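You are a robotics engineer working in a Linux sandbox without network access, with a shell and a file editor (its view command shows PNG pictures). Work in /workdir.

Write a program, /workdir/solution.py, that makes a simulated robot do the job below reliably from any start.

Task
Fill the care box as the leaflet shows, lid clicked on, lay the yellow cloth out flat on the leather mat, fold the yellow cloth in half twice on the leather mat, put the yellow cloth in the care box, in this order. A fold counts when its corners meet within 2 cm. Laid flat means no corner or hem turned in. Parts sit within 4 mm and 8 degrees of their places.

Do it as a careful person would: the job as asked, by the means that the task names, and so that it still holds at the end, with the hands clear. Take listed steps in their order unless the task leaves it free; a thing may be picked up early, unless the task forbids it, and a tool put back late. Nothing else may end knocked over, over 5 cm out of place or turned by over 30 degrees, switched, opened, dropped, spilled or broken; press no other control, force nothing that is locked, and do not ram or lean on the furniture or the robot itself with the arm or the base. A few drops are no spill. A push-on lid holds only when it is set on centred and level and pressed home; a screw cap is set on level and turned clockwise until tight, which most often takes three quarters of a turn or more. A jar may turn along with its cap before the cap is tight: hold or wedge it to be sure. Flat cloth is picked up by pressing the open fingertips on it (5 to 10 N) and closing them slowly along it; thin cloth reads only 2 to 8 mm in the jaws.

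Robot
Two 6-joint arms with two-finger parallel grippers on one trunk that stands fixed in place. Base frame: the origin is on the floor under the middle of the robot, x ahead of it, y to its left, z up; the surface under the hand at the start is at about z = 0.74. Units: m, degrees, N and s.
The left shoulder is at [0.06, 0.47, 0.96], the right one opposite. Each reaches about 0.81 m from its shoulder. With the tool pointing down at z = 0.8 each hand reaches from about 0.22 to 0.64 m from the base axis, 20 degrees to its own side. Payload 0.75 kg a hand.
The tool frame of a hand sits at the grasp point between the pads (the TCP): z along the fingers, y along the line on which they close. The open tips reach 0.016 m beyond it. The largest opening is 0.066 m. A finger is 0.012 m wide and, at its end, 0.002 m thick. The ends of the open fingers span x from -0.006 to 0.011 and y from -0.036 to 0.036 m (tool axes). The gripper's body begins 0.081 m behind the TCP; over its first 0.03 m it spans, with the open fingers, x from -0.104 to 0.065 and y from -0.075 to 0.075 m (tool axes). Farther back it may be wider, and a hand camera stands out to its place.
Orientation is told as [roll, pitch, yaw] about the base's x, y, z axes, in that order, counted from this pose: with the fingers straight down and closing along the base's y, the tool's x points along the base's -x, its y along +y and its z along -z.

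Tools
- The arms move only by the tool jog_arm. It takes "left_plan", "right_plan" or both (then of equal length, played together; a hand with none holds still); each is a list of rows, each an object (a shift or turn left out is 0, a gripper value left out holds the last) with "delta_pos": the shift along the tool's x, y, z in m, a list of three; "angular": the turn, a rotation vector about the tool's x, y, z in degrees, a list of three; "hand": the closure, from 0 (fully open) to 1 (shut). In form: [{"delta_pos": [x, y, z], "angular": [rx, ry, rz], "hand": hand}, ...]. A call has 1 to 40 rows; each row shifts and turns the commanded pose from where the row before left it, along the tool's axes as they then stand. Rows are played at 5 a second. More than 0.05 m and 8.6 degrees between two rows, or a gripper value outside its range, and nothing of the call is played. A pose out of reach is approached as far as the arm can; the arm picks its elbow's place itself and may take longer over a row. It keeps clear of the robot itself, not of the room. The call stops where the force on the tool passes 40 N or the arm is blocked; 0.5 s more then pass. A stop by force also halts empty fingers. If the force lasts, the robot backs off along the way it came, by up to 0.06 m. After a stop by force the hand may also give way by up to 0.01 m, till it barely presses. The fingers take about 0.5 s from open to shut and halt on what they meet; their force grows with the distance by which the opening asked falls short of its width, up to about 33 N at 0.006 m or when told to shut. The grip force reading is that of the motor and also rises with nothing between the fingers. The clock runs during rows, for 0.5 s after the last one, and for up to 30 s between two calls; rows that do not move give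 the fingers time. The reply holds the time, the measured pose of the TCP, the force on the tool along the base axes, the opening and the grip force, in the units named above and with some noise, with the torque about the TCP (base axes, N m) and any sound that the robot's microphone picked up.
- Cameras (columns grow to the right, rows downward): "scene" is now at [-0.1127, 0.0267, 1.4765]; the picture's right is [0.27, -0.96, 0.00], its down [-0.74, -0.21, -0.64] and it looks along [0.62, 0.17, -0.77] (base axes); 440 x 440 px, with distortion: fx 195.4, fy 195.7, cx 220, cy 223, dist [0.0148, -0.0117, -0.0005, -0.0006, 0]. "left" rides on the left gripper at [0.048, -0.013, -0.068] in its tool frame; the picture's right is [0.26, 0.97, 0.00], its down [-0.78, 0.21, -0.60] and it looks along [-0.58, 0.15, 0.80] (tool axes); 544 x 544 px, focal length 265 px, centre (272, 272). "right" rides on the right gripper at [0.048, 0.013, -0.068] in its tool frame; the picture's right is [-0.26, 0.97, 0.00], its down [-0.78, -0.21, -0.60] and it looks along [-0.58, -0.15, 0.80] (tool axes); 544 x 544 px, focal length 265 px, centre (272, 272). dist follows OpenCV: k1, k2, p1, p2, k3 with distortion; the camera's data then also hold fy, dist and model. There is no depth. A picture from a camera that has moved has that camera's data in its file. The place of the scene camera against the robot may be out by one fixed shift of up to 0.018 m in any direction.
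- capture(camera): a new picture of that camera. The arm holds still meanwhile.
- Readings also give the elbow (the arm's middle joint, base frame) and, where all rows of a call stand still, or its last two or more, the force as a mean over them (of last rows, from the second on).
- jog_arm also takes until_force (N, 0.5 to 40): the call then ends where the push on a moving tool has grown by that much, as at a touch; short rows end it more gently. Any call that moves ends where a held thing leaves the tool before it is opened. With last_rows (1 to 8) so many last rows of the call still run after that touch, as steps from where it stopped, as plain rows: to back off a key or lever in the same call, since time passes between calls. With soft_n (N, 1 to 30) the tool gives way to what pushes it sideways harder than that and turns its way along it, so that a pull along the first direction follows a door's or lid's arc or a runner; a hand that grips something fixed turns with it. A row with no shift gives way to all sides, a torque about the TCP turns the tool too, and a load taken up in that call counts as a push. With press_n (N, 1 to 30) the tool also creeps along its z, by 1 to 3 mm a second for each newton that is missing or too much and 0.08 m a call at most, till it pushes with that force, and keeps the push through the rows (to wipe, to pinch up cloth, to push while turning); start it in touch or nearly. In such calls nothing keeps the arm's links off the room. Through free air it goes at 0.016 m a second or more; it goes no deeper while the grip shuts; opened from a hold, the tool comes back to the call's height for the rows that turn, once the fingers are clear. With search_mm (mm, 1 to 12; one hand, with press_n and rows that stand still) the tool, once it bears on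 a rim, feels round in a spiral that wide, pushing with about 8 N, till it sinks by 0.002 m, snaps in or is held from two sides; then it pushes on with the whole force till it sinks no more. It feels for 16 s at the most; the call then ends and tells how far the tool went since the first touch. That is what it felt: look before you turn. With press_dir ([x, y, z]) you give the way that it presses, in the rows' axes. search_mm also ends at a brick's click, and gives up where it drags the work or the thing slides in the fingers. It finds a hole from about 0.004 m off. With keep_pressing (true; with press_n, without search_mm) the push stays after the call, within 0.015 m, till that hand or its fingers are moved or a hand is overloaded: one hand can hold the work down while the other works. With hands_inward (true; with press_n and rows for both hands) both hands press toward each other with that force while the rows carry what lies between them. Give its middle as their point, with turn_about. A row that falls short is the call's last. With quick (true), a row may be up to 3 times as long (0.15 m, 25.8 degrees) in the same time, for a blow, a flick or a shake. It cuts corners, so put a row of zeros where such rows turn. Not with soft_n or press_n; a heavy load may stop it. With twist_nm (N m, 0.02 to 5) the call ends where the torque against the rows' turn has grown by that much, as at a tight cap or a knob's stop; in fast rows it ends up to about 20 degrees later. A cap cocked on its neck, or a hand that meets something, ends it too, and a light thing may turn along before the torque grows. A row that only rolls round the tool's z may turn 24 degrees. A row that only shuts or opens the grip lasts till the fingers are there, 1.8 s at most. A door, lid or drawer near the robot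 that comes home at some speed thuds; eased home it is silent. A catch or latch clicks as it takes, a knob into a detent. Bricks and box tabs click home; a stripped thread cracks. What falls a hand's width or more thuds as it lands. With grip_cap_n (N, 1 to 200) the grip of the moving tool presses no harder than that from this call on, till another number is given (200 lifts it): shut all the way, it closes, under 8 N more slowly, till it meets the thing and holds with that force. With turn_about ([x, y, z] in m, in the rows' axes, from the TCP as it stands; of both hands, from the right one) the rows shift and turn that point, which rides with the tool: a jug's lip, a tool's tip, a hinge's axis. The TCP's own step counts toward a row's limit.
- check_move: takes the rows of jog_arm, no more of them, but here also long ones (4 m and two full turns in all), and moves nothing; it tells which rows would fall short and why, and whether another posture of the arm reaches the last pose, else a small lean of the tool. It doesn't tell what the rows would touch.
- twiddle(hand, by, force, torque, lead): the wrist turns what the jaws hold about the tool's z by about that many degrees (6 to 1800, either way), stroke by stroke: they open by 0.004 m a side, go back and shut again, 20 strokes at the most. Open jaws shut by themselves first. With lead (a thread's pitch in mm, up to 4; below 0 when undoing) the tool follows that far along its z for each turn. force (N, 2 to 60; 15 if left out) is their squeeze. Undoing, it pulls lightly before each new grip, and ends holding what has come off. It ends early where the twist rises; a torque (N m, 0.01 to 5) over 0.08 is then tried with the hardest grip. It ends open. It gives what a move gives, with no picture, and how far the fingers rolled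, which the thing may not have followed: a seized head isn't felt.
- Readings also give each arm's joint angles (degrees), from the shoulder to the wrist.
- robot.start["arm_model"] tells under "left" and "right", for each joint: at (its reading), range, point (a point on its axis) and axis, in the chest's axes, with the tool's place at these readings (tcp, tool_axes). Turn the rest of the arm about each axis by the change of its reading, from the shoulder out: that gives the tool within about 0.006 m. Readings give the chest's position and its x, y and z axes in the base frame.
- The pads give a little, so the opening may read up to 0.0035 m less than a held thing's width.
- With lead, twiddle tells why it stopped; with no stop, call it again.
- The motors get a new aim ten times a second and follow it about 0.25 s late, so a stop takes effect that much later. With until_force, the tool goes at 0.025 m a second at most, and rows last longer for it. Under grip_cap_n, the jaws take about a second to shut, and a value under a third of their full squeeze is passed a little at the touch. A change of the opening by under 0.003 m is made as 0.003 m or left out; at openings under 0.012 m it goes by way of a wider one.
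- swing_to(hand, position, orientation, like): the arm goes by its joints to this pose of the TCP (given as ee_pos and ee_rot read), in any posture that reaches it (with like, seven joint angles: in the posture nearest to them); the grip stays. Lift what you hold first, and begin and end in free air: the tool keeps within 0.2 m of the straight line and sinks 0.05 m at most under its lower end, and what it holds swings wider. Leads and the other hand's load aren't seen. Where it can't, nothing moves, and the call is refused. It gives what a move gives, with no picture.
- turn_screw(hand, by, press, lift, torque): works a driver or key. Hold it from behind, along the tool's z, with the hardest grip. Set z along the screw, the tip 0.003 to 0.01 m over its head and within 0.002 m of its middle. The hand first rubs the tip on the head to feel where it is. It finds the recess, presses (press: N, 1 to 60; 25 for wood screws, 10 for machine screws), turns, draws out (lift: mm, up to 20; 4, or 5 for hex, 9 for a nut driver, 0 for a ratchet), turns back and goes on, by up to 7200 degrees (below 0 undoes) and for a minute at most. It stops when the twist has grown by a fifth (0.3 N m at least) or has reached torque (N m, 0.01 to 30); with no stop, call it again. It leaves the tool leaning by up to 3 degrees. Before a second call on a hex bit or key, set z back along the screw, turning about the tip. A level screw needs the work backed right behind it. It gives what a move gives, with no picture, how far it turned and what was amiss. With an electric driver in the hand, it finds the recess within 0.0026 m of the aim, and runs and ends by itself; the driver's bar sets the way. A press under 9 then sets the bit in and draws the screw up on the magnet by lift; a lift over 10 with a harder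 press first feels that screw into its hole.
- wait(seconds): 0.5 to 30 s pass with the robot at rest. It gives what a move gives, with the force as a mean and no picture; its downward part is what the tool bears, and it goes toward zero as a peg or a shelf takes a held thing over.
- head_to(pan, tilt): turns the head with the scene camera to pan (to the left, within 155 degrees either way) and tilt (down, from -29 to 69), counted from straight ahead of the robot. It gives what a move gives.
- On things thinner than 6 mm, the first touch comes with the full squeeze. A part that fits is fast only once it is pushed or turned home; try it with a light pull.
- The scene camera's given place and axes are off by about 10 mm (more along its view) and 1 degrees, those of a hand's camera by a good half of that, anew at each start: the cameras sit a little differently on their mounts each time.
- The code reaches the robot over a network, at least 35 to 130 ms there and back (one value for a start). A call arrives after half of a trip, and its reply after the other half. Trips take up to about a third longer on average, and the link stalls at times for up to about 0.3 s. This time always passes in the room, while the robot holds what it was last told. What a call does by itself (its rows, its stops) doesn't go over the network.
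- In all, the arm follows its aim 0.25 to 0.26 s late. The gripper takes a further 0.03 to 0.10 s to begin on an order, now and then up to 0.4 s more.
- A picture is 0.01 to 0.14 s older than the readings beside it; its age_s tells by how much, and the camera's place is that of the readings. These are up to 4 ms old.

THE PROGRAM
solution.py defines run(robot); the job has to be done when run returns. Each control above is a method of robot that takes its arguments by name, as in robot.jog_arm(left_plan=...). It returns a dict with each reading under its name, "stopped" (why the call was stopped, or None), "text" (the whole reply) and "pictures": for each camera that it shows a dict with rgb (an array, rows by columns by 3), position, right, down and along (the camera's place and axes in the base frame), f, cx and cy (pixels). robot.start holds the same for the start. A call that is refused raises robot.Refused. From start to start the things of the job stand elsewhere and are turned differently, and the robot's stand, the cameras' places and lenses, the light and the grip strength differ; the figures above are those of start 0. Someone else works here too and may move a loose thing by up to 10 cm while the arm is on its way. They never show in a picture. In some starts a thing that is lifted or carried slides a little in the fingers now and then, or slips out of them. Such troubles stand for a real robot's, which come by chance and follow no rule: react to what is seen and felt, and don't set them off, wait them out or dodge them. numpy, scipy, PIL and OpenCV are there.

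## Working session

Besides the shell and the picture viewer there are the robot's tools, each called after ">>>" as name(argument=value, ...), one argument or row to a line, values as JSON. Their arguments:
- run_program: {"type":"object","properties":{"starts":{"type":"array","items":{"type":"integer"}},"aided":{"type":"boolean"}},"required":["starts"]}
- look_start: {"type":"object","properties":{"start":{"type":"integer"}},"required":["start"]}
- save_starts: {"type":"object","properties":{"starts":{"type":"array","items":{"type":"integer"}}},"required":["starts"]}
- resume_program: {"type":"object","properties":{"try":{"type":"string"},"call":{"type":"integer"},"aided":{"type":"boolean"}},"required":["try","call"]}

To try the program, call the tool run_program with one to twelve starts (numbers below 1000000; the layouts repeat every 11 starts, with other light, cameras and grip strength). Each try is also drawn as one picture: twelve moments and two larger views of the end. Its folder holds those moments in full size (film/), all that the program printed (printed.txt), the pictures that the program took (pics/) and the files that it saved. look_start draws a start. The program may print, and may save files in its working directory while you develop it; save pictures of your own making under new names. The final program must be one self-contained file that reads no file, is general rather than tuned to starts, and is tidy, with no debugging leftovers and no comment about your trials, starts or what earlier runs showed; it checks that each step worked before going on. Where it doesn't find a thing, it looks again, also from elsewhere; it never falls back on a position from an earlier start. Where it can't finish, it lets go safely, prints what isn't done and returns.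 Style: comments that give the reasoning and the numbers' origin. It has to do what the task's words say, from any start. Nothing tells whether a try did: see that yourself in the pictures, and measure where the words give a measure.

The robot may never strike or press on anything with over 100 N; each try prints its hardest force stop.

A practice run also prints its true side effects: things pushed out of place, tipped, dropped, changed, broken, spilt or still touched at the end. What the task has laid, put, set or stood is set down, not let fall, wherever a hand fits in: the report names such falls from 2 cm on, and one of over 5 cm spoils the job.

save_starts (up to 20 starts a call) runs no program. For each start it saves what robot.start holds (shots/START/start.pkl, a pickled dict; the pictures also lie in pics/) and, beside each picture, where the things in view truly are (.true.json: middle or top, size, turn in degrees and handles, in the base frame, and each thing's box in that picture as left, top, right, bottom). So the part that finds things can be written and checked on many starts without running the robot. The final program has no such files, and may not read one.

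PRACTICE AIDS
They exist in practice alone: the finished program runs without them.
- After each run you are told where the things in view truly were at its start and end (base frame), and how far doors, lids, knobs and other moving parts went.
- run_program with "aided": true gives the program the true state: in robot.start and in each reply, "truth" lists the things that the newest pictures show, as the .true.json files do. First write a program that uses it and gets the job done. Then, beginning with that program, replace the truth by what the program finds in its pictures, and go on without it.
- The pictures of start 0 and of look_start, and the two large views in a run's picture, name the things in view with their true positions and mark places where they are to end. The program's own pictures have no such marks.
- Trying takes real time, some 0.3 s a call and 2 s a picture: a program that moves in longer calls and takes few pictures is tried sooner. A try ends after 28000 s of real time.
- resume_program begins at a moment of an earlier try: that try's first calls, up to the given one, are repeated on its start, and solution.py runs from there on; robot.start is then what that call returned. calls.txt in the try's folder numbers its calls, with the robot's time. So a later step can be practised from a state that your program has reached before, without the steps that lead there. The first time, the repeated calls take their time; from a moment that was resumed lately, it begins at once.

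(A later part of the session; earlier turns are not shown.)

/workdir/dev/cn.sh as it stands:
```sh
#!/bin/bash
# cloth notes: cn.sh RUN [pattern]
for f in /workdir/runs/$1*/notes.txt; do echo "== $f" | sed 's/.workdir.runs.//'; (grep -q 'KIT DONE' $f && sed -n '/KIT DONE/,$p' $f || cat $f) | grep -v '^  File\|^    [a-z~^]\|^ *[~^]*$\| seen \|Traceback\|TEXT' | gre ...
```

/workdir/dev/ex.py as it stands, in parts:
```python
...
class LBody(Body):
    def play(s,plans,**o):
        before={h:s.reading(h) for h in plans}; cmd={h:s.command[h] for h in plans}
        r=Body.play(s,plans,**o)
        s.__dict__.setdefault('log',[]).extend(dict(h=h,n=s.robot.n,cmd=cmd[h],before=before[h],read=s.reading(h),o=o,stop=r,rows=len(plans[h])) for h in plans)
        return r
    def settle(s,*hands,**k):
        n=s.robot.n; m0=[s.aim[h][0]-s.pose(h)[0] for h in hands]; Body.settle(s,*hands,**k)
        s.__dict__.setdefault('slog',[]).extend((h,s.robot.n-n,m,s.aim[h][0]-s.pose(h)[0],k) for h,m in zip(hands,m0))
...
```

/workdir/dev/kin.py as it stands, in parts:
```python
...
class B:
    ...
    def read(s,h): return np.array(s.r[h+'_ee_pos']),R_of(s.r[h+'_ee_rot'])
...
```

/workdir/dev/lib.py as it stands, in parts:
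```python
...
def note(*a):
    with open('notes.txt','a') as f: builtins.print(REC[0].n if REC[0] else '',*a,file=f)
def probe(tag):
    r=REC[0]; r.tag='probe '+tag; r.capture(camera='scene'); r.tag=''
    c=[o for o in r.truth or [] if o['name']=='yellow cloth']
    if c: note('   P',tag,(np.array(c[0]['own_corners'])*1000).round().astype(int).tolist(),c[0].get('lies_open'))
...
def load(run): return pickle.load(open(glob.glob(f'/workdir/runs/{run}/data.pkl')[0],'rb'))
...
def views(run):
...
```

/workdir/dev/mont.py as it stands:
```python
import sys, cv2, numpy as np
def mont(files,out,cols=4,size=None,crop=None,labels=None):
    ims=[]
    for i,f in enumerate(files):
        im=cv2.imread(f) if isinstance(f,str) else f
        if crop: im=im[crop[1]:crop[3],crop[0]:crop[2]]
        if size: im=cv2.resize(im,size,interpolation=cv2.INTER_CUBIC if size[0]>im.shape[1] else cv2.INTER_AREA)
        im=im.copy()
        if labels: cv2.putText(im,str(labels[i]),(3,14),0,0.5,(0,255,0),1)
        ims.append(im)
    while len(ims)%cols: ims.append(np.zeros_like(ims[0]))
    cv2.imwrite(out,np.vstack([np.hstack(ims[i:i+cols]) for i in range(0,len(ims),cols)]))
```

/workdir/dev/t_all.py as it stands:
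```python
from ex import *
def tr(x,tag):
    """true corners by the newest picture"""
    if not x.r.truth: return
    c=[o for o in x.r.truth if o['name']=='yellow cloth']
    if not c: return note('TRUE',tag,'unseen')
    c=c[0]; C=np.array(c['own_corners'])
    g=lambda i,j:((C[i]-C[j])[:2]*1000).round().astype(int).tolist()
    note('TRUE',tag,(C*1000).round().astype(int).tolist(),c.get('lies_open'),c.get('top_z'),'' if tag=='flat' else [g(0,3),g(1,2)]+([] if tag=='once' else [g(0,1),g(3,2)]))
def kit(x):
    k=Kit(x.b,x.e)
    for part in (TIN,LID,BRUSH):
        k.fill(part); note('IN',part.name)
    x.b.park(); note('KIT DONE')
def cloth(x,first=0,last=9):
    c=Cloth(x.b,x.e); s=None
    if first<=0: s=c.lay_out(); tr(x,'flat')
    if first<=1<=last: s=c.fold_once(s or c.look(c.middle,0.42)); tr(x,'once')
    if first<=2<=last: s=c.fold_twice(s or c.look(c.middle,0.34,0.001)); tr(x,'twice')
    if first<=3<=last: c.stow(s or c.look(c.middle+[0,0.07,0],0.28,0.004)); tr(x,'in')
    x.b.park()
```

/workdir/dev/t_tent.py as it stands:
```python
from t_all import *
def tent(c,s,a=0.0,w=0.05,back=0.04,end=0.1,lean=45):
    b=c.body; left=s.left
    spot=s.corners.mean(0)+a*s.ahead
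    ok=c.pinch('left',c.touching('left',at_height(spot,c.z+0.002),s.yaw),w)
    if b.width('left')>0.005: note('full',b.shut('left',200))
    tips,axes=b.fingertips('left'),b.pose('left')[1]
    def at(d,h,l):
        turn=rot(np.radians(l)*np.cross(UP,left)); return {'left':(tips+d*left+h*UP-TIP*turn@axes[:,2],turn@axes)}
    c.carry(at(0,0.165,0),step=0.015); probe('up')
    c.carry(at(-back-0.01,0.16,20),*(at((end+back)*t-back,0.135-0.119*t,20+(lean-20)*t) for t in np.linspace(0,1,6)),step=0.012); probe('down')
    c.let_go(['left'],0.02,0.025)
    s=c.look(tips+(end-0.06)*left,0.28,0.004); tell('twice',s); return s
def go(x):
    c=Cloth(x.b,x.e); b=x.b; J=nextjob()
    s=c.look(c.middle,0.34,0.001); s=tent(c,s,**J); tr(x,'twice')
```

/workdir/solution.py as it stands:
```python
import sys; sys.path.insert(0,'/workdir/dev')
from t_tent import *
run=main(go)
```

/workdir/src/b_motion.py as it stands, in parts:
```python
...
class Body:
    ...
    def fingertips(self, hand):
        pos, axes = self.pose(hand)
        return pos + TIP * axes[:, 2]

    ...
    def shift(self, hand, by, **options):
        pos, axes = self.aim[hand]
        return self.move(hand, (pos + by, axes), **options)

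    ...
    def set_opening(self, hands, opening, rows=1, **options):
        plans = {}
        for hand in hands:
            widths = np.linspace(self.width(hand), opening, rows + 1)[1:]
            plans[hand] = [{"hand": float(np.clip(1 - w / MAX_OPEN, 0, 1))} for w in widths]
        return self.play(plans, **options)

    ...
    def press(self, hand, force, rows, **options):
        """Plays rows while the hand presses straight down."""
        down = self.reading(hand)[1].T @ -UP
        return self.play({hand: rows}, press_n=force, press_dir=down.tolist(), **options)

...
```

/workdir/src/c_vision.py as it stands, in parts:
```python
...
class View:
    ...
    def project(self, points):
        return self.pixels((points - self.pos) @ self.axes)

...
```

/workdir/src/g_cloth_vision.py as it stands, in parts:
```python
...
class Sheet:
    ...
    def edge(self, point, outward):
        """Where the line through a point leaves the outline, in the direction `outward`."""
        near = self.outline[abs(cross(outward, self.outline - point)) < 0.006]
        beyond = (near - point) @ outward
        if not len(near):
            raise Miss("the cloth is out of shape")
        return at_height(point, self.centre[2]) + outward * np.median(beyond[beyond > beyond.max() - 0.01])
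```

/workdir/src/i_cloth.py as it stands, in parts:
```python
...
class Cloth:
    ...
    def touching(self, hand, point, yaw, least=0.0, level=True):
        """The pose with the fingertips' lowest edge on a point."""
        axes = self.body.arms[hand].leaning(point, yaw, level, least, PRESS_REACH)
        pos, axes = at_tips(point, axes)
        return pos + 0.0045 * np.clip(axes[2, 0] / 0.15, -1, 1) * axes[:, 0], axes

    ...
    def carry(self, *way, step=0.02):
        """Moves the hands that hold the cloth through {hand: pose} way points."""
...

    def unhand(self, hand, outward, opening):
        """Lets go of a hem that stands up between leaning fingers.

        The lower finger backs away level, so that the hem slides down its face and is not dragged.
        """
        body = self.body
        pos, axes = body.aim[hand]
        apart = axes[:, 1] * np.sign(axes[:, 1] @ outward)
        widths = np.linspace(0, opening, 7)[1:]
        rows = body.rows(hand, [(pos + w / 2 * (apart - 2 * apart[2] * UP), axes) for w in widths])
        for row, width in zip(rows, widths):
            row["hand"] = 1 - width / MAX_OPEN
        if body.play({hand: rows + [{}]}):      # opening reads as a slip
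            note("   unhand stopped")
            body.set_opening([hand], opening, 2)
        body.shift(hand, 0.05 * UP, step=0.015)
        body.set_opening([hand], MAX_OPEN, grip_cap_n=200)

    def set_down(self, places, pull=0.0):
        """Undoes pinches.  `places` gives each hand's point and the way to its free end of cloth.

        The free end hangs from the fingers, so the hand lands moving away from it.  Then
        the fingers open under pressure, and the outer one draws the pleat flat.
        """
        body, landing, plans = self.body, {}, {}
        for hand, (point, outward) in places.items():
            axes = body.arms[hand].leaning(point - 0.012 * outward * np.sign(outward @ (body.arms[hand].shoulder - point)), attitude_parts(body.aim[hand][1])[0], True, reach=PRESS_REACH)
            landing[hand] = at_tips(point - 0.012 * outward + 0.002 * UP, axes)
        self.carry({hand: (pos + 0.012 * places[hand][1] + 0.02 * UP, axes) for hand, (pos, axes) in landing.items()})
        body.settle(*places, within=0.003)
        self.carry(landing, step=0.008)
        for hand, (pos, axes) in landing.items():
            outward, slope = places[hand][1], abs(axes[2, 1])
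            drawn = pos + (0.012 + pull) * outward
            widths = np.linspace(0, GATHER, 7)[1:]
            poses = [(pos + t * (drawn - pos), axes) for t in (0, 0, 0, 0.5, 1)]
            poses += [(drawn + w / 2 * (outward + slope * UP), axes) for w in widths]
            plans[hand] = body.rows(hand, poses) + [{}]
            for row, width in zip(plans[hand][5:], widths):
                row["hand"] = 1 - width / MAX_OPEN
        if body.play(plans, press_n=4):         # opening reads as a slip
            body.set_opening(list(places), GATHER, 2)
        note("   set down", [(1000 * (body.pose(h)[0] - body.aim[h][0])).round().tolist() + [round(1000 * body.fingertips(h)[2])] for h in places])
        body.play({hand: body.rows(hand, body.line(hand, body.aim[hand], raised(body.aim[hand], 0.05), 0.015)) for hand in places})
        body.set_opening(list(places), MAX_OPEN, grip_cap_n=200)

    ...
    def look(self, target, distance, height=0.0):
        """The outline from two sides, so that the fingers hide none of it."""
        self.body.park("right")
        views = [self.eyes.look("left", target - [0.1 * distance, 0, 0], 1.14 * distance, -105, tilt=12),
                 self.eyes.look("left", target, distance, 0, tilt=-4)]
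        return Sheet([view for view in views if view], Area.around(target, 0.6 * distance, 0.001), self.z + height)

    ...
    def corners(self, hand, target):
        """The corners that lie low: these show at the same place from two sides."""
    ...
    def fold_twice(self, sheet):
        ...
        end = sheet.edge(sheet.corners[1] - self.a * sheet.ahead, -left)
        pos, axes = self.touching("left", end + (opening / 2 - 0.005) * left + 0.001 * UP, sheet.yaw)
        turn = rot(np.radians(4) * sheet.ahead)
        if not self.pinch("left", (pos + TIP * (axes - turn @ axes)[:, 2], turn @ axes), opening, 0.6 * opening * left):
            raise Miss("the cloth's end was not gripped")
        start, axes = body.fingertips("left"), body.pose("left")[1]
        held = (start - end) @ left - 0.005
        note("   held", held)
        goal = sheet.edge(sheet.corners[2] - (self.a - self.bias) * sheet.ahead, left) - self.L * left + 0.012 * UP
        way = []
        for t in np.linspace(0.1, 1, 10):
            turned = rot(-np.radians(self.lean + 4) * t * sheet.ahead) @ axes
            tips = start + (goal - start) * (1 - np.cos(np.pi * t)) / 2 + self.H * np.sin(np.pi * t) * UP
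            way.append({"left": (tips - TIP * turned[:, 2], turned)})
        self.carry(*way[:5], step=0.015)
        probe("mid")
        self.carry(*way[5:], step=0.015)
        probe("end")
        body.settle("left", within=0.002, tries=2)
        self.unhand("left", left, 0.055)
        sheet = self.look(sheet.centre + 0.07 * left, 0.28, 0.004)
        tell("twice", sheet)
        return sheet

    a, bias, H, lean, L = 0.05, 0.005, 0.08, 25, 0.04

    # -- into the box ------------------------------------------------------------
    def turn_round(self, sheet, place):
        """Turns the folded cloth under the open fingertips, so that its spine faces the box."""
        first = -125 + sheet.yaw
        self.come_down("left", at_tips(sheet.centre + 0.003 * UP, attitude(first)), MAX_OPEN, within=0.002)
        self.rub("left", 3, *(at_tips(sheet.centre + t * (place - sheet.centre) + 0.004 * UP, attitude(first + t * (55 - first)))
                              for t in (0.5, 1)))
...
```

```bash
cd /workdir; sed -n 1,75p dev/ex.py; python3 dev/tv.py 071,073,074 '[-1]' 3; for r in 069 070 072 073 074 075 076; do echo $r; grep -v '^  File\|^    [a-z~^]\|^ *[~^]*$\| seen \|Traceback\|TEXT' runs/${r}_start2/notes.txt | cut -c1-200 | tail -8; done
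```

```text
"""dev harness: Body+Eyes with logging, and state kept for resume_program"""
import sys; sys.path.insert(0,'/workdir/dev')
from lib import *
import lib,os,re,traceback
START=int(re.search(r'start(\d+)',os.getcwd()).group(1)) if 'start' in os.getcwd() else -1
class Rec:
    def __init__(s,robot): s.r=robot; s.start=robot.start; s.Refused=robot.Refused; s.pics=[]; s.state=robot.start; s.truth=None; s.tag=''; s.n=0; s.last={}
    def capture(s,camera):
        r=s.r.capture(camera=camera); s.n+=1; pic=r['pictures'][camera]; pic['cam']=camera; pic['tag']=s.tag or ' '.join(f.name for f in traceback.extract_stack()[-5:-2] if f.name not in('go','run','shoot'))[-22:]; pic['n']=s.n
        pic['state']={k:v for k,v in s.state.items() if k not in('pictures','truth','text')}
        pic['truth']=s.truth=r.get('truth'); s.pics.append(pic); return r
    def __getattr__(s,k):
        f=getattr(s.r,k)
        def g(**a):
            s.n+=1; s.state=f(**a)
            if s.state.get('stopped') and 'until_force' not in a and 'search_mm' not in a: note('STOP',s.n,s.state['stopped'].split(';')[0][8:90])
            odd=[l for l in s.state.get('text','').split('\n') if l and not l.startswith(('left','right','chest','head','time','heard','stopped','stops so far'))and 'stops so far' not in l]
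            if odd and not s.state.get('stopped'): note('TEXT',odd,[k for k in s.state if not k.startswith(('left','right','chest','head','t','pic','stopped'))])
            if s.state.get('heard'): note('HEARD',s.n,s.state['heard'])
            return s.state
        return g
def calstate(e): return dict(off={h:e.body.arms[h].offsets for h in HANDS},cams={n:(c.error,c.grey,getattr(c,'mount',None)) for n,c in e.cameras.items()},fingers={n:c.fingers for n,c in e.cameras.items()},mat=e.mat,box=e.box)
def restore(c,arms,cams):
    for h in HANDS: arms[h].offsets=c['off'][h]
    for n,(a,b,m) in c['cams'].items(): cams[n].error=a; cams[n].grey=b; cams[n].mount=m
    for n,f in c.get('fingers',{}).items(): cams[n].fingers=f
class LBody(Body):
    def play(s,plans,**o):
        before={h:s.reading(h) for h in plans}; cmd={h:s.command[h] for h in plans}
        r=Body.play(s,plans,**o)
        s.__dict__.setdefault('log',[]).extend(dict(h=h,n=s.robot.n,cmd=cmd[h],before=before[h],read=s.reading(h),o=o,stop=r,rows=len(plans[h])) for h in plans)
        return r
    def settle(s,*hands,**k):
        n=s.robot.n; m0=[s.aim[h][0]-s.pose(h)[0] for h in hands]; Body.settle(s,*hands,**k)
        s.__dict__.setdefault('slog',[]).extend((h,s.robot.n-n,m,s.aim[h][0]-s.pose(h)[0],k) for h,m in zip(hands,m0))
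class X:
    def __init__(s,robot,survey=False):
        s0=pickle.load(open('/workdir/shots/0/start.pkl','rb'))
        if len(robot.start.get('pictures',{}))<3:
            st=dict(robot.start)
            if 'left_ee_pos' not in st: st=dict(robot.wait(seconds=0.5))
            st['arm_model']=s0['arm_model']; st['pictures']=s0['pictures']; robot.start=st
        s.r=REC[0]=Rec(robot); lib.print=note; s.b=LBody(s.r); s.e=Eyes(s.b); f=f'/workdir/dev/cal/{START}.pkl'
        if os.path.exists(f) and not survey:
            c=pickle.load(open(f,'rb')); restore(c,s.b.arms,s.e.cameras); s.e.mat=c['mat']; s.e.box=c['box']
            for h in HANDS: s.b.resync(h)
            s.b.park() if robot.start['time']==0 else 0
            if robot.start['time']==0: s.b.state=s.r.head_to(pan=12,tilt=53)
        else:
            s.e.survey(); pickle.dump(calstate(s.e),open(f,"wb"))
    def cap(s,cam,tag=''):
        s.r.tag=tag; v=View(s.r.capture(camera=cam)['pictures'][cam],s.e.cameras[cam]); s.r.tag=''; return v
    def T(s,name): return T(s.r.truth,name)
    def cloth(s,tag=''):
        s.cap('scene',tag); c=s.T('yellow cloth'); C=np.array(c['own_corners'])
        print(s.r.n,tag,'cloth',(C*1000).round().astype(int).tolist(),c.get('lies_open'),c.get('top_z'),{k:v for k,v in c.items() if k not in('own_corners','lies_open','top_z','name','corners','box','centre')} or '')
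        s.off=s.e.mat[:3]-np.array([0.455,0.195+0.05*(START%11==8),0.742]); return C+s.off[:C.shape[1]]
    def st(s,h,tag=''):
        S=s.b.state; print(s.r.n,tag,h,'t',S['time'],'tip',s.b.fingertips(h),'F',S[h+'_wrist_force'],'w',S[h+'_width'],S[h+'_finger_force'],{k:v for k,v in S.items() if not k.startswith(('left','right','chest','head','t','pic','stopped'))} or '')
    def save(s): pickle.dump({'pics':s.r.pics,'start':s.r.start,'cal':calstate(s.e),'log':s.b.__dict__.get('log'),'slog':s.b.__dict__.get('slog')},open('data.pkl','wb'))
    def P(s,h,tip,yaw,least=0,R=None,level=False):
        tip=np.array(tip,float); R=s.b.arms[h].leaning(tip,yaw,level,least) if R is None else R; return tip-TIP*R[:,2],R
def main(go,**k):
    def run(robot):
        x=X(robot,**k)
        try: go(x)
        except Exception as e: note(traceback.format_exc()); print(repr(e))
        finally: x.save()
    return run
def pinch(x,h,p,yaw,w=0.036,zt=0.741,press=6,n=6,cap=False,R=None,least=0,roll=0,sweep=0,soft=None,tag='',gcap=200,wend=0.0):
    b=x.b; A=b.arms[h]; A.REACH=0.575; pos,R=x.P(h,at_height(p,zt),yaw,R=R,level=True,least=least); del A.REACH
    R=R@rot([np.radians(roll-sweep),0,0]); cx=0.004-0.0045*np.clip(R[2,0]/0.15,-1,1); pos=at_height(p,zt)-TIP*R[:,2]-cx*R[:,0]
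    b.travel(h,pos+0.03*UP,R,opening=w); b.move(h,(pos+0.012*UP,R),step=0.02); b.settle(h,within=0.001,tries=3)
    b.move(h,(pos+0.001*UP,R),step=0.01)
    o=dict(press_n=press,press_dir=(R.T@-UP).tolist())
3
069
37 STOP 37 in row 4 (left hand): the held thing left the tool
40 {} roll 2.9>2.6 at 0.1 moved 14 W 0.0323 W up 0.0123 full 0.0019 stagger -7 z up/low [40.  7.]
60 {} roll 2.8>1.8 at -0.0 moved 19 W 0.0171 W up 0.0026 full 0.0026 stagger 4 z up/low [56. 29.]
78 STOP 78 in row 4 (left hand): the held thing left the tool
81 {'roll': 5} roll 5.0>4.3 at -0.6 moved 14 W 0.0298 W up 0.0018 full 0.0018 stagger -5 z up/low [39.  6.]
100 STOP 100 in row 4 (left hand): the held thing left the tool
103 {'roll': 5} roll 5.1>2.7 at -0.1 moved 6 W 0.0326 W up 0.0154 full 0.0022 stagger -1 z up/low [42. 25.]
124 {'roll': 1.5} roll 1.6>1.7 at 0.4 moved 24 W 0.0179 W up 0.0096 full 0.0082 stagger -5 z up/low [76.  1.]
070
16 {} roll 2.4>0.5 at -3.0 moved 14 W [0.0026] W up 0.0024 stagger 8 z up/low [49. 21.]
35 {} roll 3.0>3.2 at 0.4 moved 22 W [0.0024] W up 0.0026 stagger -6 z up/low [43. 44.]
55 {'roll': 5} roll 4.8>3.2 at -1.7 moved 11 W [0.0024] W up 0.0024 stagger 11 z up/low [47. 21.]
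75 {'roll': 5} roll 5.0>5.0 at 1.3 moved 22 W [0.0029] W up 0.0029 stagger -5 z up/low [51. 48.]
94 {'roll': 3, 'sweep': 8} roll 2.8>10.3 at -0.9 moved 16 W [0.0026] W up 0.0024 stagger 7 z up/low [54. 29.]
114 {'roll': 3, 'sweep': 8} roll 2.9>11.2 at -0.2 moved 25 W [0.0032] W up 0.003 stagger 1 z up/low [51. 48.]
072
30 TRUE twice [[477, 336, 745], [457, 330, 757], [511, 109, 743], [474, 329, 743]] 0.36 0.784 [[3, 7], [-54, 221], [20, 6], [-37, 220]]
47 turned 0.344 [142, 173, 154, 221] [205, 280] [100, 104, 171, 105] [403, 184] -24 TRUE 0.37 z776 [6, 37, 40, 217, 223, 226]
53    scoop 0.0019
55    P in [[350, 361, 748], [386, 364, 770], [337, 542, 745], [353, 366, 746]] 0.33
56 STOP 56 in row 2 (left hand): the force on the tool passed its limit at 40 N (the readings
57 STOP 57 in row 5 (left hand): the force on the tool passed its limit at 40 N (the readings
64 stowed 0.315 [189, 119, 183, 166] [217, 248] [13, 112, 131, 102] [420, 466] -7 TRUE 0.35 z781 [7, 31, 34, 178, 184, 187]
64 TRUE in [[348, 366, 748], [382, 369, 772], [333, 549, 746], [351, 372, 746]] 0.35 0.781 [[-3, -6], [49, -180], [-34, -3], [18, -177]]
073
98    pinch left [ 2.6 -0.2 -0.5] 0
100    width 0.0115
102 {'t': 'across', 'w': 0.064} W up 0.0029 z up/low [41. 45.]
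106    set down [[2.0, 4.0, 0.0, 745]]
120    pinch left [ 3.3 -2.3 -0.8] 0
121    width 0.0019
123 {'t': 'across', 'w': 0.064} W up 0.0019 z up/low [36. 29.]
130    set down [[2.0, -9.0, 0.0, 744]]
074
11    pinch left [ 1.1  0.1 -0.8] 0
12    width 0.0022
14    P up [[461, 179, 759], [443, 161, 769], [454, 148, 763], [453, 179, 764]] 0.09
16    P down [[470, 154, 743], [444, 149, 746], [476, 148, 743], [459, 148, 743]] 0.25
25 twice 0.251 [149, 137, 144, 140] [202, 201] [120, 102, 100, 104] [413, 225] -6 TRUE 0.26 z767 [8, 12, 15, 17, 26, 32]
25 TRUE twice [[470, 153, 743], [444, 149, 746], [476, 148, 743], [459, 148, 743]] 0.26 0.767 [[11, 5], [-32, 1], [26, 4], [-17, 0]]
075
13    pinch left [ 2.9 -0.5 -0.6] 0
14    width 0.0019
16    P up [[496, 181, 772], [467, 179, 780], [417, 55, 743], [474, 314, 751]] 0.28
18    P down [[479, 182, 754], [454, 172, 747], [418, 56, 743], [458, 288, 745]] 0.25
27 twice 0.232 [37, 251, 100, 195] [246, 213] [124, 103, 97, 135] [435, 192] 3 TRUE 0.26 z802 [27, 108, 119, 120, 141, 236]
27 TRUE twice [[479, 182, 750], [455, 169, 745], [417, 55, 743], [457, 288, 743]] 0.26 0.802 [[22, -106], [38, 114], [24, 13], [40, 233]]
076
11    pinch left [ 0.7 -0.4 -0.6] 0
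12    width 0.0022
14    P up [[522, 206, 785], [513, 149, 791], [533, 161, 775], [514, 201, 785]] 0.13
16    P down [[507, 205, 743], [508, 169, 746], [532, 164, 743], [509, 170, 743]] 0.25
25 twice 0.234 [125, 146, 145, 143] [193, 202] [92, 101, 99, 99] [448, 211] 23 TRUE 0.25 z774 [2, 24, 25, 35, 37, 49]
25 TRUE twice [[507, 205, 743], [508, 168, 746], [532, 163, 743], [509, 170, 743]] 0.25 0.774 [[-2, 35], [-24, 5], [-1, 37], [-23, 7]]
```

View /workdir/dev/m.png

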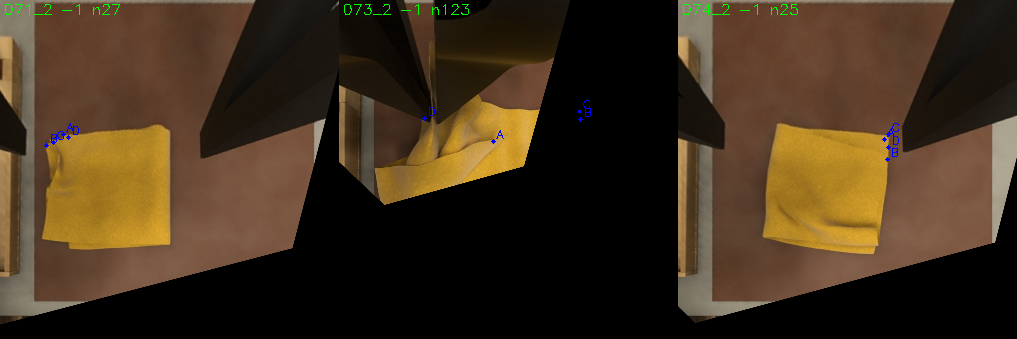

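```bash
cd /workdir; python3 - <<'E'
s=open('src/i_cloth.py').read()
a=s.index('    def unhand('); b=s.index('    def set_down(')
s=s[:a]+'''    def unpinch(self, hand, outward, opening):
        """Opens the fingers under pressure: one pins the cloth, the other strokes it flat towards `outward`."""
        body = self.body
        pos, axes = body.aim[hand]
        widths = np.linspace(0, opening, 9)[1:]
        rows = body.rows(hand, [(pos + w / 2 * outward, axes) for w in widths])
        for row, width in zip(rows, widths):
            row["hand"] = 1 - width / MAX_OPEN
        if body.press(hand, 3, [{}] * 3 + rows + [{}]):       # opening reads as a slip
            note("   unpinch stopped", body.width(hand))
            body.set_opening([hand], opening, 2)
        note("   unpinch", (1000 * (body.fingertips(hand) - pos - TIP * axes[:, 2])).round())
        body.shift(hand, 0.05 * UP, step=0.015)
        body.set_opening([hand], MAX_OPEN, grip_cap_n=200)

'''+s[b:]
a=s.index('        goal = sheet.edge(sheet.corners[2] - (self.a'); b=s.index('        sheet = self.look(sheet.centre + 0.07 * left')
s=s[:a]+'''        goal = sheet.edge(sheet.corners[2] - (self.a - self.bias) * sheet.ahead, left) - self.L * left + 0.012 * UP
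        way = []
        for t in np.linspace(0.1, 1, 10):
            turned = rot(-np.radians(self.lean + 4) * min(1, 1.4 * t) * sheet.ahead) @ axes
            tips = start + (goal - start) * (1 - np.cos(np.pi * t)) / 2 + self.H * np.sin(np.pi * t) * UP
            way.append({"left": (tips - TIP * turned[:, 2], turned)})
        self.carry(*way[:5], step=0.015)
        probe("mid")
        self.carry(*way[5:], step=0.015)
        probe("end")
        upright = self.touching("left", goal - 0.002 * UP, sheet.yaw)
        self.carry({"left": upright}, step=0.015)
        body.settle("left", within=0.0015, tries=2)
        probe("upright")
        body.shift("left", -0.004 * UP)
        self.unpinch("left", left, 0.06)
'''+s[b:]
s=s.replace("a, bias, H, lean, L = 0.05, 0.005, 0.08, 25, 0.04","a, bias, H, lean, L = 0.05, 0.005, 0.08, 35, 0.043")
open('src/i_cloth.py','w').write(s)
E
printf 'go=0\ngo=0,a=0.04\n' > dev/queue.txt; echo "from t_f2 import *
run=main(go)" > /tmp/x; head -5 solution.py; sed -i 's/from t_tent/from t_f2/' solution.py; cat solution.py
```

```text
import sys; sys.path.insert(0,'/workdir/dev')
from t_tent import *
run=main(go)
import sys; sys.path.insert(0,'/workdir/dev')
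from t_f2 import *
run=main(go)
```

>>> resume_program(
  try="068_start2",
  call=400,
  aided=true,
)

```text
start 2: the program ran to its end; ended at 599 s after 33 calls; force stops 0; side effects: none; picture: runs/077_start2/film.png
truly, at the start (base frame, m): care box middle [0.457, 0.382, 0.753], turned 84.0 degrees; polish tin middle [0.476, -0.088, 0.759], turned -104.0 degrees; polish brush middle [0.615, -0.075, 0.757], turned -3.0 degrees; polish tin lid middle [0.607, -0.167, 0.745], turned 68.0 degrees; yellow cloth middle [0.389, -0.132, 0.758], its own corners [[0.358, -0.022, 0.741], [0.364, -0.124, 0.741], [0.49, -0.229, 0.741], [0.319, -0.151, 0.741]], 24% lying open; leather mat top [0.455, 0.195, 0.742], turned -90.0 degrees; care box top [0.494, 0.378, 0.747], turned 84.0 degrees; drip pan middle [0.315, -0.26, 0.745], turned -90.0 degrees; drip pan middle [0.41, -0.26, 0.745], turned -90.0 degrees; drip pan middle [0.5, -0.307, 0.745], turned -90.0 degrees; drip pan middle [0.315, -0.355, 0.745], turned -90.0 degrees; drip pan middle [0.41, -0.355, 0.745], turned -90.0 degrees; short candle arm middle [0.585, -0.32, 0.767], turned -90.0 degrees
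truly, at the end (base frame, m): care box middle [0.442, 0.503, 0.751], turned -91.0 degrees; polish brush middle [0.546, 0.458, 0.762], turned 90.0 degrees; polish tin lid middle [0.548, 0.568, 0.78], turned 146.0 degrees; yellow cloth middle [0.417, 0.284, 0.746], its own corners [[0.489, 0.363, 0.745], [0.483, 0.348, 0.747], [0.479, 0.333, 0.751], [0.487, 0.356, 0.743]], 28% lying open; leather mat top [0.455, 0.195, 0.742], turned -90.0 degrees; care box top [0.405, 0.504, 0.745], turned -91.0 degrees; flat offcut middle [0.265, 0.752, 0.888], turned -173.0 degrees; drip pan middle [0.315, -0.355, 0.745], turned -90.0 degrees; drip pan middle [0.41, -0.355, 0.745], turned -90.0 degrees; long candle arm middle [0.31, -0.595, 0.769], turned -90.0 degrees; drip pan middle [0.315, -0.26, 0.745], turned -90.0 degrees; drip pan middle [0.41, -0.26, 0.745], turned -90.0 degrees; drip pan middle [0.5, -0.307, 0.745], turned -90.0 degrees; large forged hook middle [0.07, 0.73, 0.883], turned -172.0 degrees; candlestick foot middle [0.49, -0.595, 0.819], turned -90.0 degrees; short candle arm middle [0.585, -0.32, 0.767], turned -90.0 degrees
JOB go=0
```

```bash
cd /workdir; dev/cn.sh 077 . 220; python3 dev/tv.py 077 '[-1]' 3
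```

```text
== 077_start2/notes.txt
6 once 0.491 [137, 298, 145, 288] [326, 324] [96, 107, 97, 100] [412, 186] 0 TRUE 0.51 z756 [8, 8]
13    pinch left [ 1.9 -1.5 -0.3] 4
14    width 0.0022
14    held 0.03272981432862467
16    P mid [[476, 337, 743], [450, 210, 834], [449, 191, 835], [473, 330, 743]] 0.34
18    P end [[475, 338, 743], [457, 313, 781], [450, 299, 782], [472, 331, 743]] 0.27
22    P upright [[484, 343, 746], [464, 299, 788], [458, 289, 780], [482, 336, 743]] 0.27
24    unpinch [ 6. 20. -5.]
32 twice 0.263 [148, 158, 144, 147] [207, 215] [104, 104, 94, 102] [424, 284] 0 TRUE 0.28 z760 [7, 9, 16, 16, 24, 32]
32 TRUE twice [[489, 363, 745], [483, 348, 747], [479, 333, 751], [487, 356, 743]] 0.28 0.76 [[2, 7], [4, 15], [6, 15], [8, 23]]
1
```

```bash
cd /workdir; cat dev/pp.py; python3 - <<'E'
import sys; sys.path.insert(0,'dev')
from lib import *
d,V=views('077_start2')
print([(i,p['cam'],p['tag'],p['n']) for i,p in enumerate(d['pics'])])
ims=[]
for i,p in enumerate(d['pics']):
    if p['cam']=='scene':
        v=V(i); c=v.project(np.array([[0.42,0.27,0.77]]))[0].astype(int)
        ims.append(cv2.resize(p['rgb'][c[1]-45:c[1]+45,c[0]-45:c[0]+45,::-1],(340,340),interpolation=cv2.INTER_CUBIC))
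for i in (-2,-1):
    ims.append(cv2.resize(d['pics'][i]['rgb'][20:400,80:460,::-1],(340,340)))
mont(ims,'dev/m.png',cols=5,size=(340,340))
E
```

```text
"""raw pictures: pp.py RUN[,RUN] 'indices or tag' cols [x0 y0 x1 y1 scale]"""
import sys; sys.path.insert(0,'/workdir/dev')
from lib import *
a=sys.argv; ims=[];lab=[]
for r in a[1].split(','):
    r=glob.glob(f'/workdir/runs/{r}*')[0].split('/')[-1]; d=load(r)
    idx=eval(a[2]) if a[2][0]=='[' else [i for i,p in enumerate(d['pics']) if any(t in p['tag'] for t in a[2].split('|'))]
    for i in idx:
        im=d['pics'][i]['rgb'][...,::-1]
        if len(a)>4:
            x0,y0,x1,y1=map(int,a[4:8]); im=cv2.resize(im[y0:y1,x0:x1],None,fx=float(a[8]),fy=float(a[8]),interpolation=cv2.INTER_CUBIC)
        ims.append(np.ascontiguousarray(im)); lab.append(f"{r[:3]}_{r.split('start')[1]} {i} n{d['pics'][i]['n']}")
mont(ims,'/workdir/dev/m.png',cols=int(a[3]),size=ims[0].shape[1::-1],labels=lab); print(len(ims))
[(0, 'left', 'look look', 3), (1, 'left', 'look look', 6), (2, 'scene', 'probe mid', 16), (3, 'scene', 'probe end', 18), (4, 'scene', 'probe upright', 22), (5, 'left', 'fold_twice look look', 29), (6, 'left', 'fold_twice look look', 32)]
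```

View /workdir/dev/m.png

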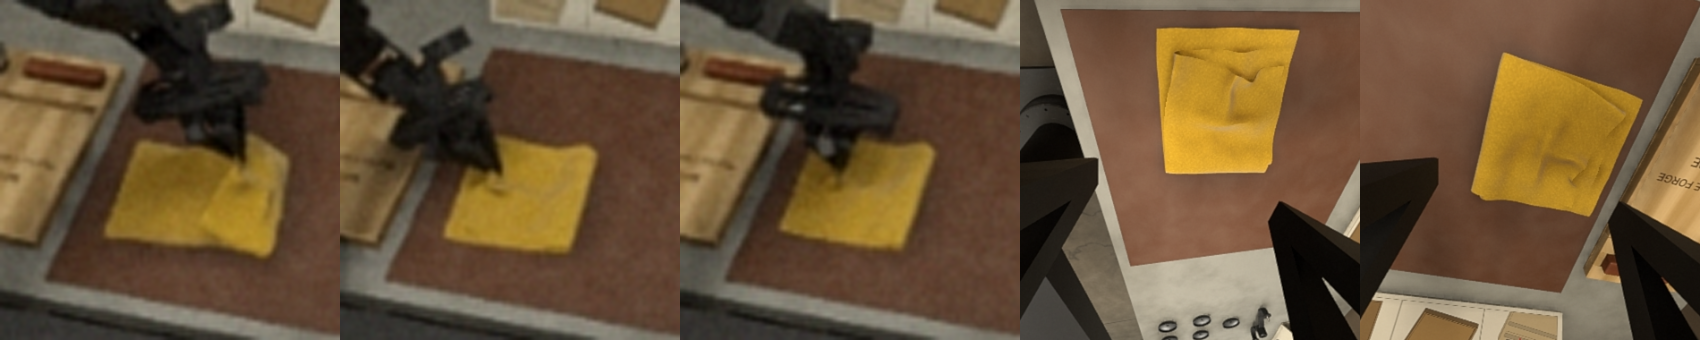

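```bash
cd /workdir; python3 - <<'E'
s=open('src/i_cloth.py').read()
a=s.index('    def unpinch('); b=s.index('    def set_down(')
s=s[:a]+'''    def unhand(self, hand, outward, opening):
        """Lets go of a hem that stands up between leaning fingers.

        The lower finger backs away level, so that the hem slides down its face and is not dragged.
        """
        body = self.body
        pos, axes = body.aim[hand]
        apart = axes[:, 1] * np.sign(axes[:, 1] @ outward)
        widths = np.linspace(0, opening, 7)[1:]
        rows = body.rows(hand, [(pos + w / 2 * (apart - 2 * apart[2] * UP), axes) for w in widths])
        for row, width in zip(rows, widths):
            row["hand"] = 1 - width / MAX_OPEN
        body.set_opening([hand], 0.012)         # opening reads as a slip, and would end the next call
        if body.play({hand: rows[1:2] + rows[0:1] + rows[2:] + [{}]} if 0 else {hand: [dict(row, hand=min(row["hand"], 1 - 0.012 / MAX_OPEN)) for row in rows] + [{}]}):
            note("   unhand stopped")
            body.set_opening([hand], opening, 2)
        probe("open")
        body.shift(hand, 0.05 * UP, step=0.015)
        body.set_opening([hand], MAX_OPEN, grip_cap_n=200)

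'''+s[b:]
a=s.index('        upright = self.touching("left", goal - 0.002'); b=s.index('        sheet = self.look(sheet.centre + 0.07 * left')
s=s[:a]+'''        body.settle("left", within=0.002, tries=2)
        note("   at", (1000 * (body.fingertips("left") - goal)).round())
        self.unhand("left", left, 0.06)
'''+s[b:]
s=s.replace("- self.L * left + 0.012 * UP","- self.L * left + self.Z * UP")
s=s.replace("a, bias, H, lean, L = 0.05, 0.005, 0.08, 35, 0.043","a, bias, H, lean, L, Z = 0.05, 0.005, 0.08, 25, 0.036, 0.016")
open('src/i_cloth.py','w').write(s)
E
printf 'go=0\ngo=0,a=0.04\ngo=0,a=0.03,lean=15\n' > dev/queue.txt
```

```text
(no output)
```

>>> resume_program(
  try="068_start2",
  call=400,
  aided=true,
)

```text
start 2: the program ran to its end; ended at 596 s after 32 calls; force stops 0; side effects: none; picture: runs/078_start2/film.png
truly, at the start (base frame, m): care box middle [0.457, 0.382, 0.753], turned 84.0 degrees; polish tin middle [0.476, -0.088, 0.759], turned -104.0 degrees; polish brush middle [0.615, -0.075, 0.757], turned -3.0 degrees; polish tin lid middle [0.607, -0.167, 0.745], turned 68.0 degrees; yellow cloth middle [0.389, -0.132, 0.758], its own corners [[0.358, -0.022, 0.741], [0.364, -0.124, 0.741], [0.49, -0.229, 0.741], [0.319, -0.151, 0.741]], 24% lying open; leather mat top [0.455, 0.195, 0.742], turned -90.0 degrees; care box top [0.494, 0.378, 0.747], turned 84.0 degrees; drip pan middle [0.315, -0.26, 0.745], turned -90.0 degrees; drip pan middle [0.41, -0.26, 0.745], turned -90.0 degrees; drip pan middle [0.5, -0.307, 0.745], turned -90.0 degrees; drip pan middle [0.315, -0.355, 0.745], turned -90.0 degrees; drip pan middle [0.41, -0.355, 0.745], turned -90.0 degrees; short candle arm middle [0.585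, -0.32, 0.767], turned -90.0 degrees
truly, at the end (base frame, m): care box middle [0.442, 0.503, 0.751], turned -91.0 degrees; polish brush middle [0.546, 0.458, 0.762], turned 90.0 degrees; polish tin lid middle [0.548, 0.568, 0.78], turned 146.0 degrees; yellow cloth middle [0.409, 0.266, 0.749], its own corners [[0.476, 0.337, 0.746], [0.452, 0.346, 0.772], [0.461, 0.32, 0.771], [0.474, 0.33, 0.743]], 24% lying open; leather mat top [0.455, 0.195, 0.742], turned -90.0 degrees; care box top [0.405, 0.504, 0.745], turned -91.0 degrees; flat offcut middle [0.265, 0.752, 0.888], turned -173.0 degrees; drip pan middle [0.315, -0.355, 0.745], turned -90.0 degrees; drip pan middle [0.41, -0.355, 0.745], turned -90.0 degrees; long candle arm middle [0.31, -0.595, 0.769], turned -90.0 degrees; drip pan middle [0.315, -0.26, 0.745], turned -90.0 degrees; drip pan middle [0.41, -0.26, 0.745], turned -90.0 degrees; large forged hook middle [0.07, 0.73, 0.883], turned -172.0 degrees; drip pan middle [0.5, -0.307, 0.745], turned -90.0 degrees; candlestick foot middle [0.49, -0.595, 0.819], turned -90.0 degrees; short candle arm middle [0.585, -0.32, 0.767], turned -90.0 degrees
JOB go=0
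```

>>> resume_program(
  try="068_start2",
  call=400,
  aided=true,
)

```text
start 2: the program ran to its end; ended at 597 s after 33 calls; force stops 0; side effects: none; picture: runs/079_start2/film.png
truly, at the start (base frame, m): care box middle [0.457, 0.382, 0.753], turned 84.0 degrees; polish tin middle [0.476, -0.088, 0.759], turned -104.0 degrees; polish brush middle [0.615, -0.075, 0.757], turned -3.0 degrees; polish tin lid middle [0.607, -0.167, 0.745], turned 68.0 degrees; yellow cloth middle [0.389, -0.132, 0.758], its own corners [[0.358, -0.022, 0.741], [0.364, -0.124, 0.741], [0.49, -0.229, 0.741], [0.319, -0.151, 0.741]], 24% lying open; leather mat top [0.455, 0.195, 0.742], turned -90.0 degrees; care box top [0.494, 0.378, 0.747], turned 84.0 degrees; drip pan middle [0.315, -0.26, 0.745], turned -90.0 degrees; drip pan middle [0.41, -0.26, 0.745], turned -90.0 degrees; drip pan middle [0.5, -0.307, 0.745], turned -90.0 degrees; drip pan middle [0.315, -0.355, 0.745], turned -90.0 degrees; drip pan middle [0.41, -0.355, 0.745], turned -90.0 degrees; short candle arm middle [0.585, -0.32, 0.767], turned -90.0 degrees
truly, at the end (base frame, m): care box middle [0.442, 0.503, 0.751], turned -91.0 degrees; polish brush middle [0.546, 0.458, 0.762], turned 90.0 degrees; polish tin lid middle [0.548, 0.568, 0.78], turned 146.0 degrees; yellow cloth middle [0.418, 0.234, 0.747], its own corners [[0.476, 0.336, 0.743], [0.465, 0.334, 0.752], [0.51, 0.102, 0.743], [0.473, 0.329, 0.743]], 37% lying open; leather mat top [0.455, 0.195, 0.742], turned -90.0 degrees; care box top [0.405, 0.504, 0.745], turned -91.0 degrees; flat offcut middle [0.265, 0.752, 0.888], turned -173.0 degrees; drip pan middle [0.315, -0.355, 0.745], turned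 -90.0 degrees; drip pan middle [0.41, -0.355, 0.745], turned -90.0 degrees; long candle arm middle [0.31, -0.595, 0.769], turned -90.0 degrees; drip pan middle [0.315, -0.26, 0.745], turned -90.0 degrees; drip pan middle [0.41, -0.26, 0.745], turned -90.0 degrees; large forged hook middle [0.07, 0.73, 0.883], turned -172.0 degrees; drip pan middle [0.5, -0.307, 0.745], turned -90.0 degrees; candlestick foot middle [0.49, -0.595, 0.819], turned -90.0 degrees; short candle arm middle [0.585, -0.32, 0.767], turned -90.0 degrees
JOB go=0,a=0.04
```

>>> resume_program(
  try="068_start2",
  call=400,
  aided=true,
)

```text
start 2: the program ran to its end; ended at 601 s after 32 calls; force stops 0; side effects: none; picture: runs/080_start2/film.png
truly, at the start (base frame, m): care box middle [0.457, 0.382, 0.753], turned 84.0 degrees; polish tin middle [0.476, -0.088, 0.759], turned -104.0 degrees; polish brush middle [0.615, -0.075, 0.757], turned -3.0 degrees; polish tin lid middle [0.607, -0.167, 0.745], turned 68.0 degrees; yellow cloth middle [0.389, -0.132, 0.758], its own corners [[0.358, -0.022, 0.741], [0.364, -0.124, 0.741], [0.49, -0.229, 0.741], [0.319, -0.151, 0.741]], 24% lying open; leather mat top [0.455, 0.195, 0.742], turned -90.0 degrees; care box top [0.494, 0.378, 0.747], turned 84.0 degrees; drip pan middle [0.315, -0.26, 0.745], turned -90.0 degrees; drip pan middle [0.41, -0.26, 0.745], turned -90.0 degrees; drip pan middle [0.5, -0.307, 0.745], turned -90.0 degrees; drip pan middle [0.315, -0.355, 0.745], turned -90.0 degrees; drip pan middle [0.41, -0.355, 0.745], turned -90.0 degrees; short candle arm middle [0.585, -0.32, 0.767], turned -90.0 degrees
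truly, at the end (base frame, m): care box middle [0.442, 0.503, 0.751], turned -91.0 degrees; polish brush middle [0.546, 0.458, 0.762], turned 90.0 degrees; polish tin lid middle [0.548, 0.568, 0.78], turned 146.0 degrees; yellow cloth middle [0.416, 0.265, 0.748], its own corners [[0.479, 0.336, 0.744], [0.474, 0.35, 0.756], [0.464, 0.334, 0.755], [0.477, 0.329, 0.743]], 26% lying open; leather mat top [0.455, 0.195, 0.742], turned -90.0 degrees; care box top [0.405, 0.504, 0.745], turned -91.0 degrees; flat offcut middle [0.265, 0.752, 0.888], turned -173.0 degrees; drip pan middle [0.315, -0.355, 0.745], turned -90.0 degrees; drip pan middle [0.41, -0.355, 0.745], turned -90.0 degrees; long candle arm middle [0.31, -0.595, 0.769], turned -90.0 degrees; drip pan middle [0.315, -0.26, 0.745], turned -90.0 degrees; drip pan middle [0.41, -0.26, 0.745], turned -90.0 degrees; drip pan middle [0.5, -0.307, 0.745], turned -90.0 degrees; large forged hook middle [0.07, 0.73, 0.883], turned -172.0 degrees; candlestick foot middle [0.49, -0.595, 0.819], turned -90.0 degrees; short candle arm middle [0.585, -0.32, 0.767], turned -90.0 degrees
JOB go=0,a=0.03,lean=15
```

```bash
cd /workdir; for r in 078 079 080; do dev/cn.sh $r 'pinch|wid|held|P |at|twice|stop|STOP' 200; done; python3 dev/tv.py 078,079,080 '[-2,-1]' 6 0.30 0.15 0.54 0.39 0.0009
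```

```text
== 078_start2/notes.txt
13    pinch left [ 2.5 -2.9 -0.6] 4
15    width 0.0099
15    held 0.03184644615707268
17    P mid [[476, 336, 743], [436, 195, 846], [452, 176, 823], [473, 329, 743]] 0.34
19    P end [[476, 337, 747], [438, 312, 796], [459, 294, 775], [474, 330, 743]] 0.24
20    at [-1.  1. -0.]
23    P open [[476, 337, 746], [452, 346, 772], [461, 320, 771], [474, 330, 743]] 0.24
31 twice 0.237 [149, 156, 134, 129] [199, 202] [103, 100, 92, 103] [415, 265] 6 TRUE 0.24 z780 [7, 16, 23, 26, 27, 28]
31 TRUE twice [[476, 337, 746], [452, 346, 772], [461, 320, 771], [474, 330, 743]] 0.24 0.78 [[2, 7], [-9, 26], [24, -9], [13, 10]]
== 079_start2/notes.txt
13    pinch left [ 0.9 -0.1 -0.5] 4
15    width 0.0109
15    held 0.032336447941274105
17    P mid [[476, 336, 743], [460, 192, 832], [462, 40, 743], [473, 329, 743]] 0.45
19    P end [[476, 336, 744], [463, 305, 782], [510, 102, 743], [473, 329, 743]] 0.37
21    at [1. 2. 0.]
24    P open [[476, 336, 743], [465, 334, 752], [510, 102, 743], [473, 329, 743]] 0.37
32 twice 0.340 [122, 231, 143, 192] [205, 284] [174, 127, 94, 103] [423, 228] 8 TRUE 0.37 z772 [8, 9, 11, 230, 236, 236]
32 TRUE twice [[476, 336, 743], [465, 334, 752], [510, 102, 743], [473, 329, 743]] 0.37 0.772 [[3, 7], [-45, 232], [11, 2], [-37, 227]]
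== 080_start2/notes.txt
13    pinch left [ 1.6 -1.1 -0.3] 4
14    width 0.0024
14    held 0.033341135660269104
16    P mid [[477, 337, 743], [441, 195, 834], [458, 189, 823], [474, 330, 743]] 0.35
18    P end [[477, 339, 744], [444, 309, 785], [461, 301, 774], [475, 332, 743]] 0.24
20    at [-1.  1. -0.]
23    P open [[479, 336, 744], [474, 350, 756], [464, 334, 755], [477, 329, 743]] 0.26
31 twice 0.246 [148, 156, 145, 128] [203, 204] [107, 107, 81, 102] [420, 264] 3 TRUE 0.26 z776 [7, 14, 15, 15, 19, 21]
31 TRUE twice [[479, 336, 744], [474, 350, 756], [464, 334, 755], [477, 329, 743]] 0.26 0.776 [[2, 7], [10, 16], [5, -14], [13, -5]]
6
```

View /workdir/dev/m.png

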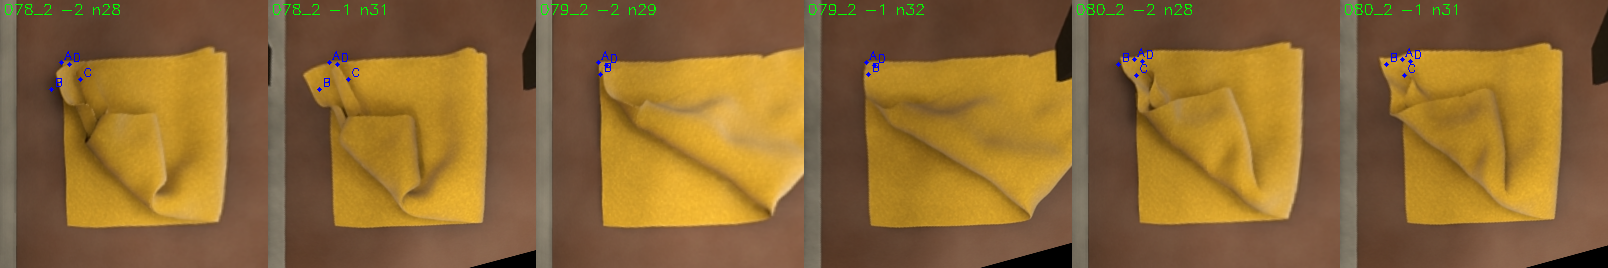

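```bash
cd /workdir; cat dev/t_ip.py dev/t_tent.py; dev/cn.sh 073 'W up|width' 200; sed -n 1,40p runs/077_start2/calls.txt | head -0; python3 - <<'E'
import sys; sys.path.insert(0,'dev')
from lib import *
d=load('077_start2')
print([o for o in d['pics'][-1]['truth'] if 'cloth' in o['name']])
E
```

```text
from t_all import *
def go(x):
    c=Cloth(x.b,x.e); b=x.b; J=nextjob()
    for k,o in enumerate(J['L']):
        s=c.look(c.middle,0.34,0.001); side=(-1,1)[k%2]; ends=s.corners[1 if side<0 else 2]; inward=-side*s.left; w=o.get('w',0.05)
        ij=[1,2] if side<0 else [0,3]
        if o['t']=='across':
            p=s.edge(ends-0.03*s.ahead,side*s.left)+(w/2+0.014)*inward; yaw=s.yaw; out=-inward
        else:
            p=s.edge(ends-(w/2+0.012)*s.ahead,side*s.left)+0.016*inward; yaw=s.yaw-90; out=s.ahead
        c.pinch('left',c.touching('left',at_height(p,c.z+0.002),yaw),w)
        b.shift('left',0.06*UP,step=0.015); x.cap('left','up'); C=np.array(x.T('yellow cloth')['own_corners'])
        note(o,'W up',b.width('left'),'z up/low',(1000*(C[ij,2]-0.743)).round())
        c.set_down({'left':(at_height(p,c.z+0.002)-0.022*out,out)})
from t_all import *
def tent(c,s,a=0.0,w=0.05,back=0.04,end=0.1,lean=45):
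    b=c.body; left=s.left
    spot=s.corners.mean(0)+a*s.ahead
    ok=c.pinch('left',c.touching('left',at_height(spot,c.z+0.002),s.yaw),w)
    if b.width('left')>0.005: note('full',b.shut('left',200))
    tips,axes=b.fingertips('left'),b.pose('left')[1]
    def at(d,h,l):
        turn=rot(np.radians(l)*np.cross(UP,left)); return {'left':(tips+d*left+h*UP-TIP*turn@axes[:,2],turn@axes)}
    c.carry(at(0,0.165,0),step=0.015); probe('up')
    c.carry(at(-back-0.01,0.16,20),*(at((end+back)*t-back,0.135-0.119*t,20+(lean-20)*t) for t in np.linspace(0,1,6)),step=0.012); probe('down')
    c.let_go(['left'],0.02,0.025)
    s=c.look(tips+(end-0.06)*left,0.28,0.004); tell('twice',s); return s
def go(x):
    c=Cloth(x.b,x.e); b=x.b; J=nextjob()
    s=c.look(c.middle,0.34,0.001); s=tent(c,s,**J); tr(x,'twice')
== 073_start2/notes.txt
14    width 0.0022
16 {'t': 'across'} W up 0.0021 z up/low [51. 40.]
36    width 0.0104
38 {'t': 'across'} W up 0.0102 z up/low [43.  0.]
56    width 0.0034
58 {'t': 'along'} W up 0.0034 z up/low [36. 19.]
77    width 0.0022
79 {'t': 'along'} W up 0.0022 z up/low [59. 44.]
100    width 0.0115
102 {'t': 'across', 'w': 0.064} W up 0.0029 z up/low [41. 45.]
121    width 0.0019
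123 {'t': 'across', 'w': 0.064} W up 0.0019 z up/low [36. 29.]
[{'name': 'yellow cloth', 'centre': [0.417, 0.284, 0.746], 'corners': [[0.342, 0.364, 0.743], [0.34, 0.218, 0.742], [0.481, 0.205, 0.757], [0.489, 0.363, 0.745]], 'top_z': 0.76, 'own_corners': [[0.489, 0.363, 0.745], [0.483, 0.348, 0.747], [0.479, 0.333, 0.751], [0.487, 0.356, 0.743]], 'lies_open': 0.28}]
```

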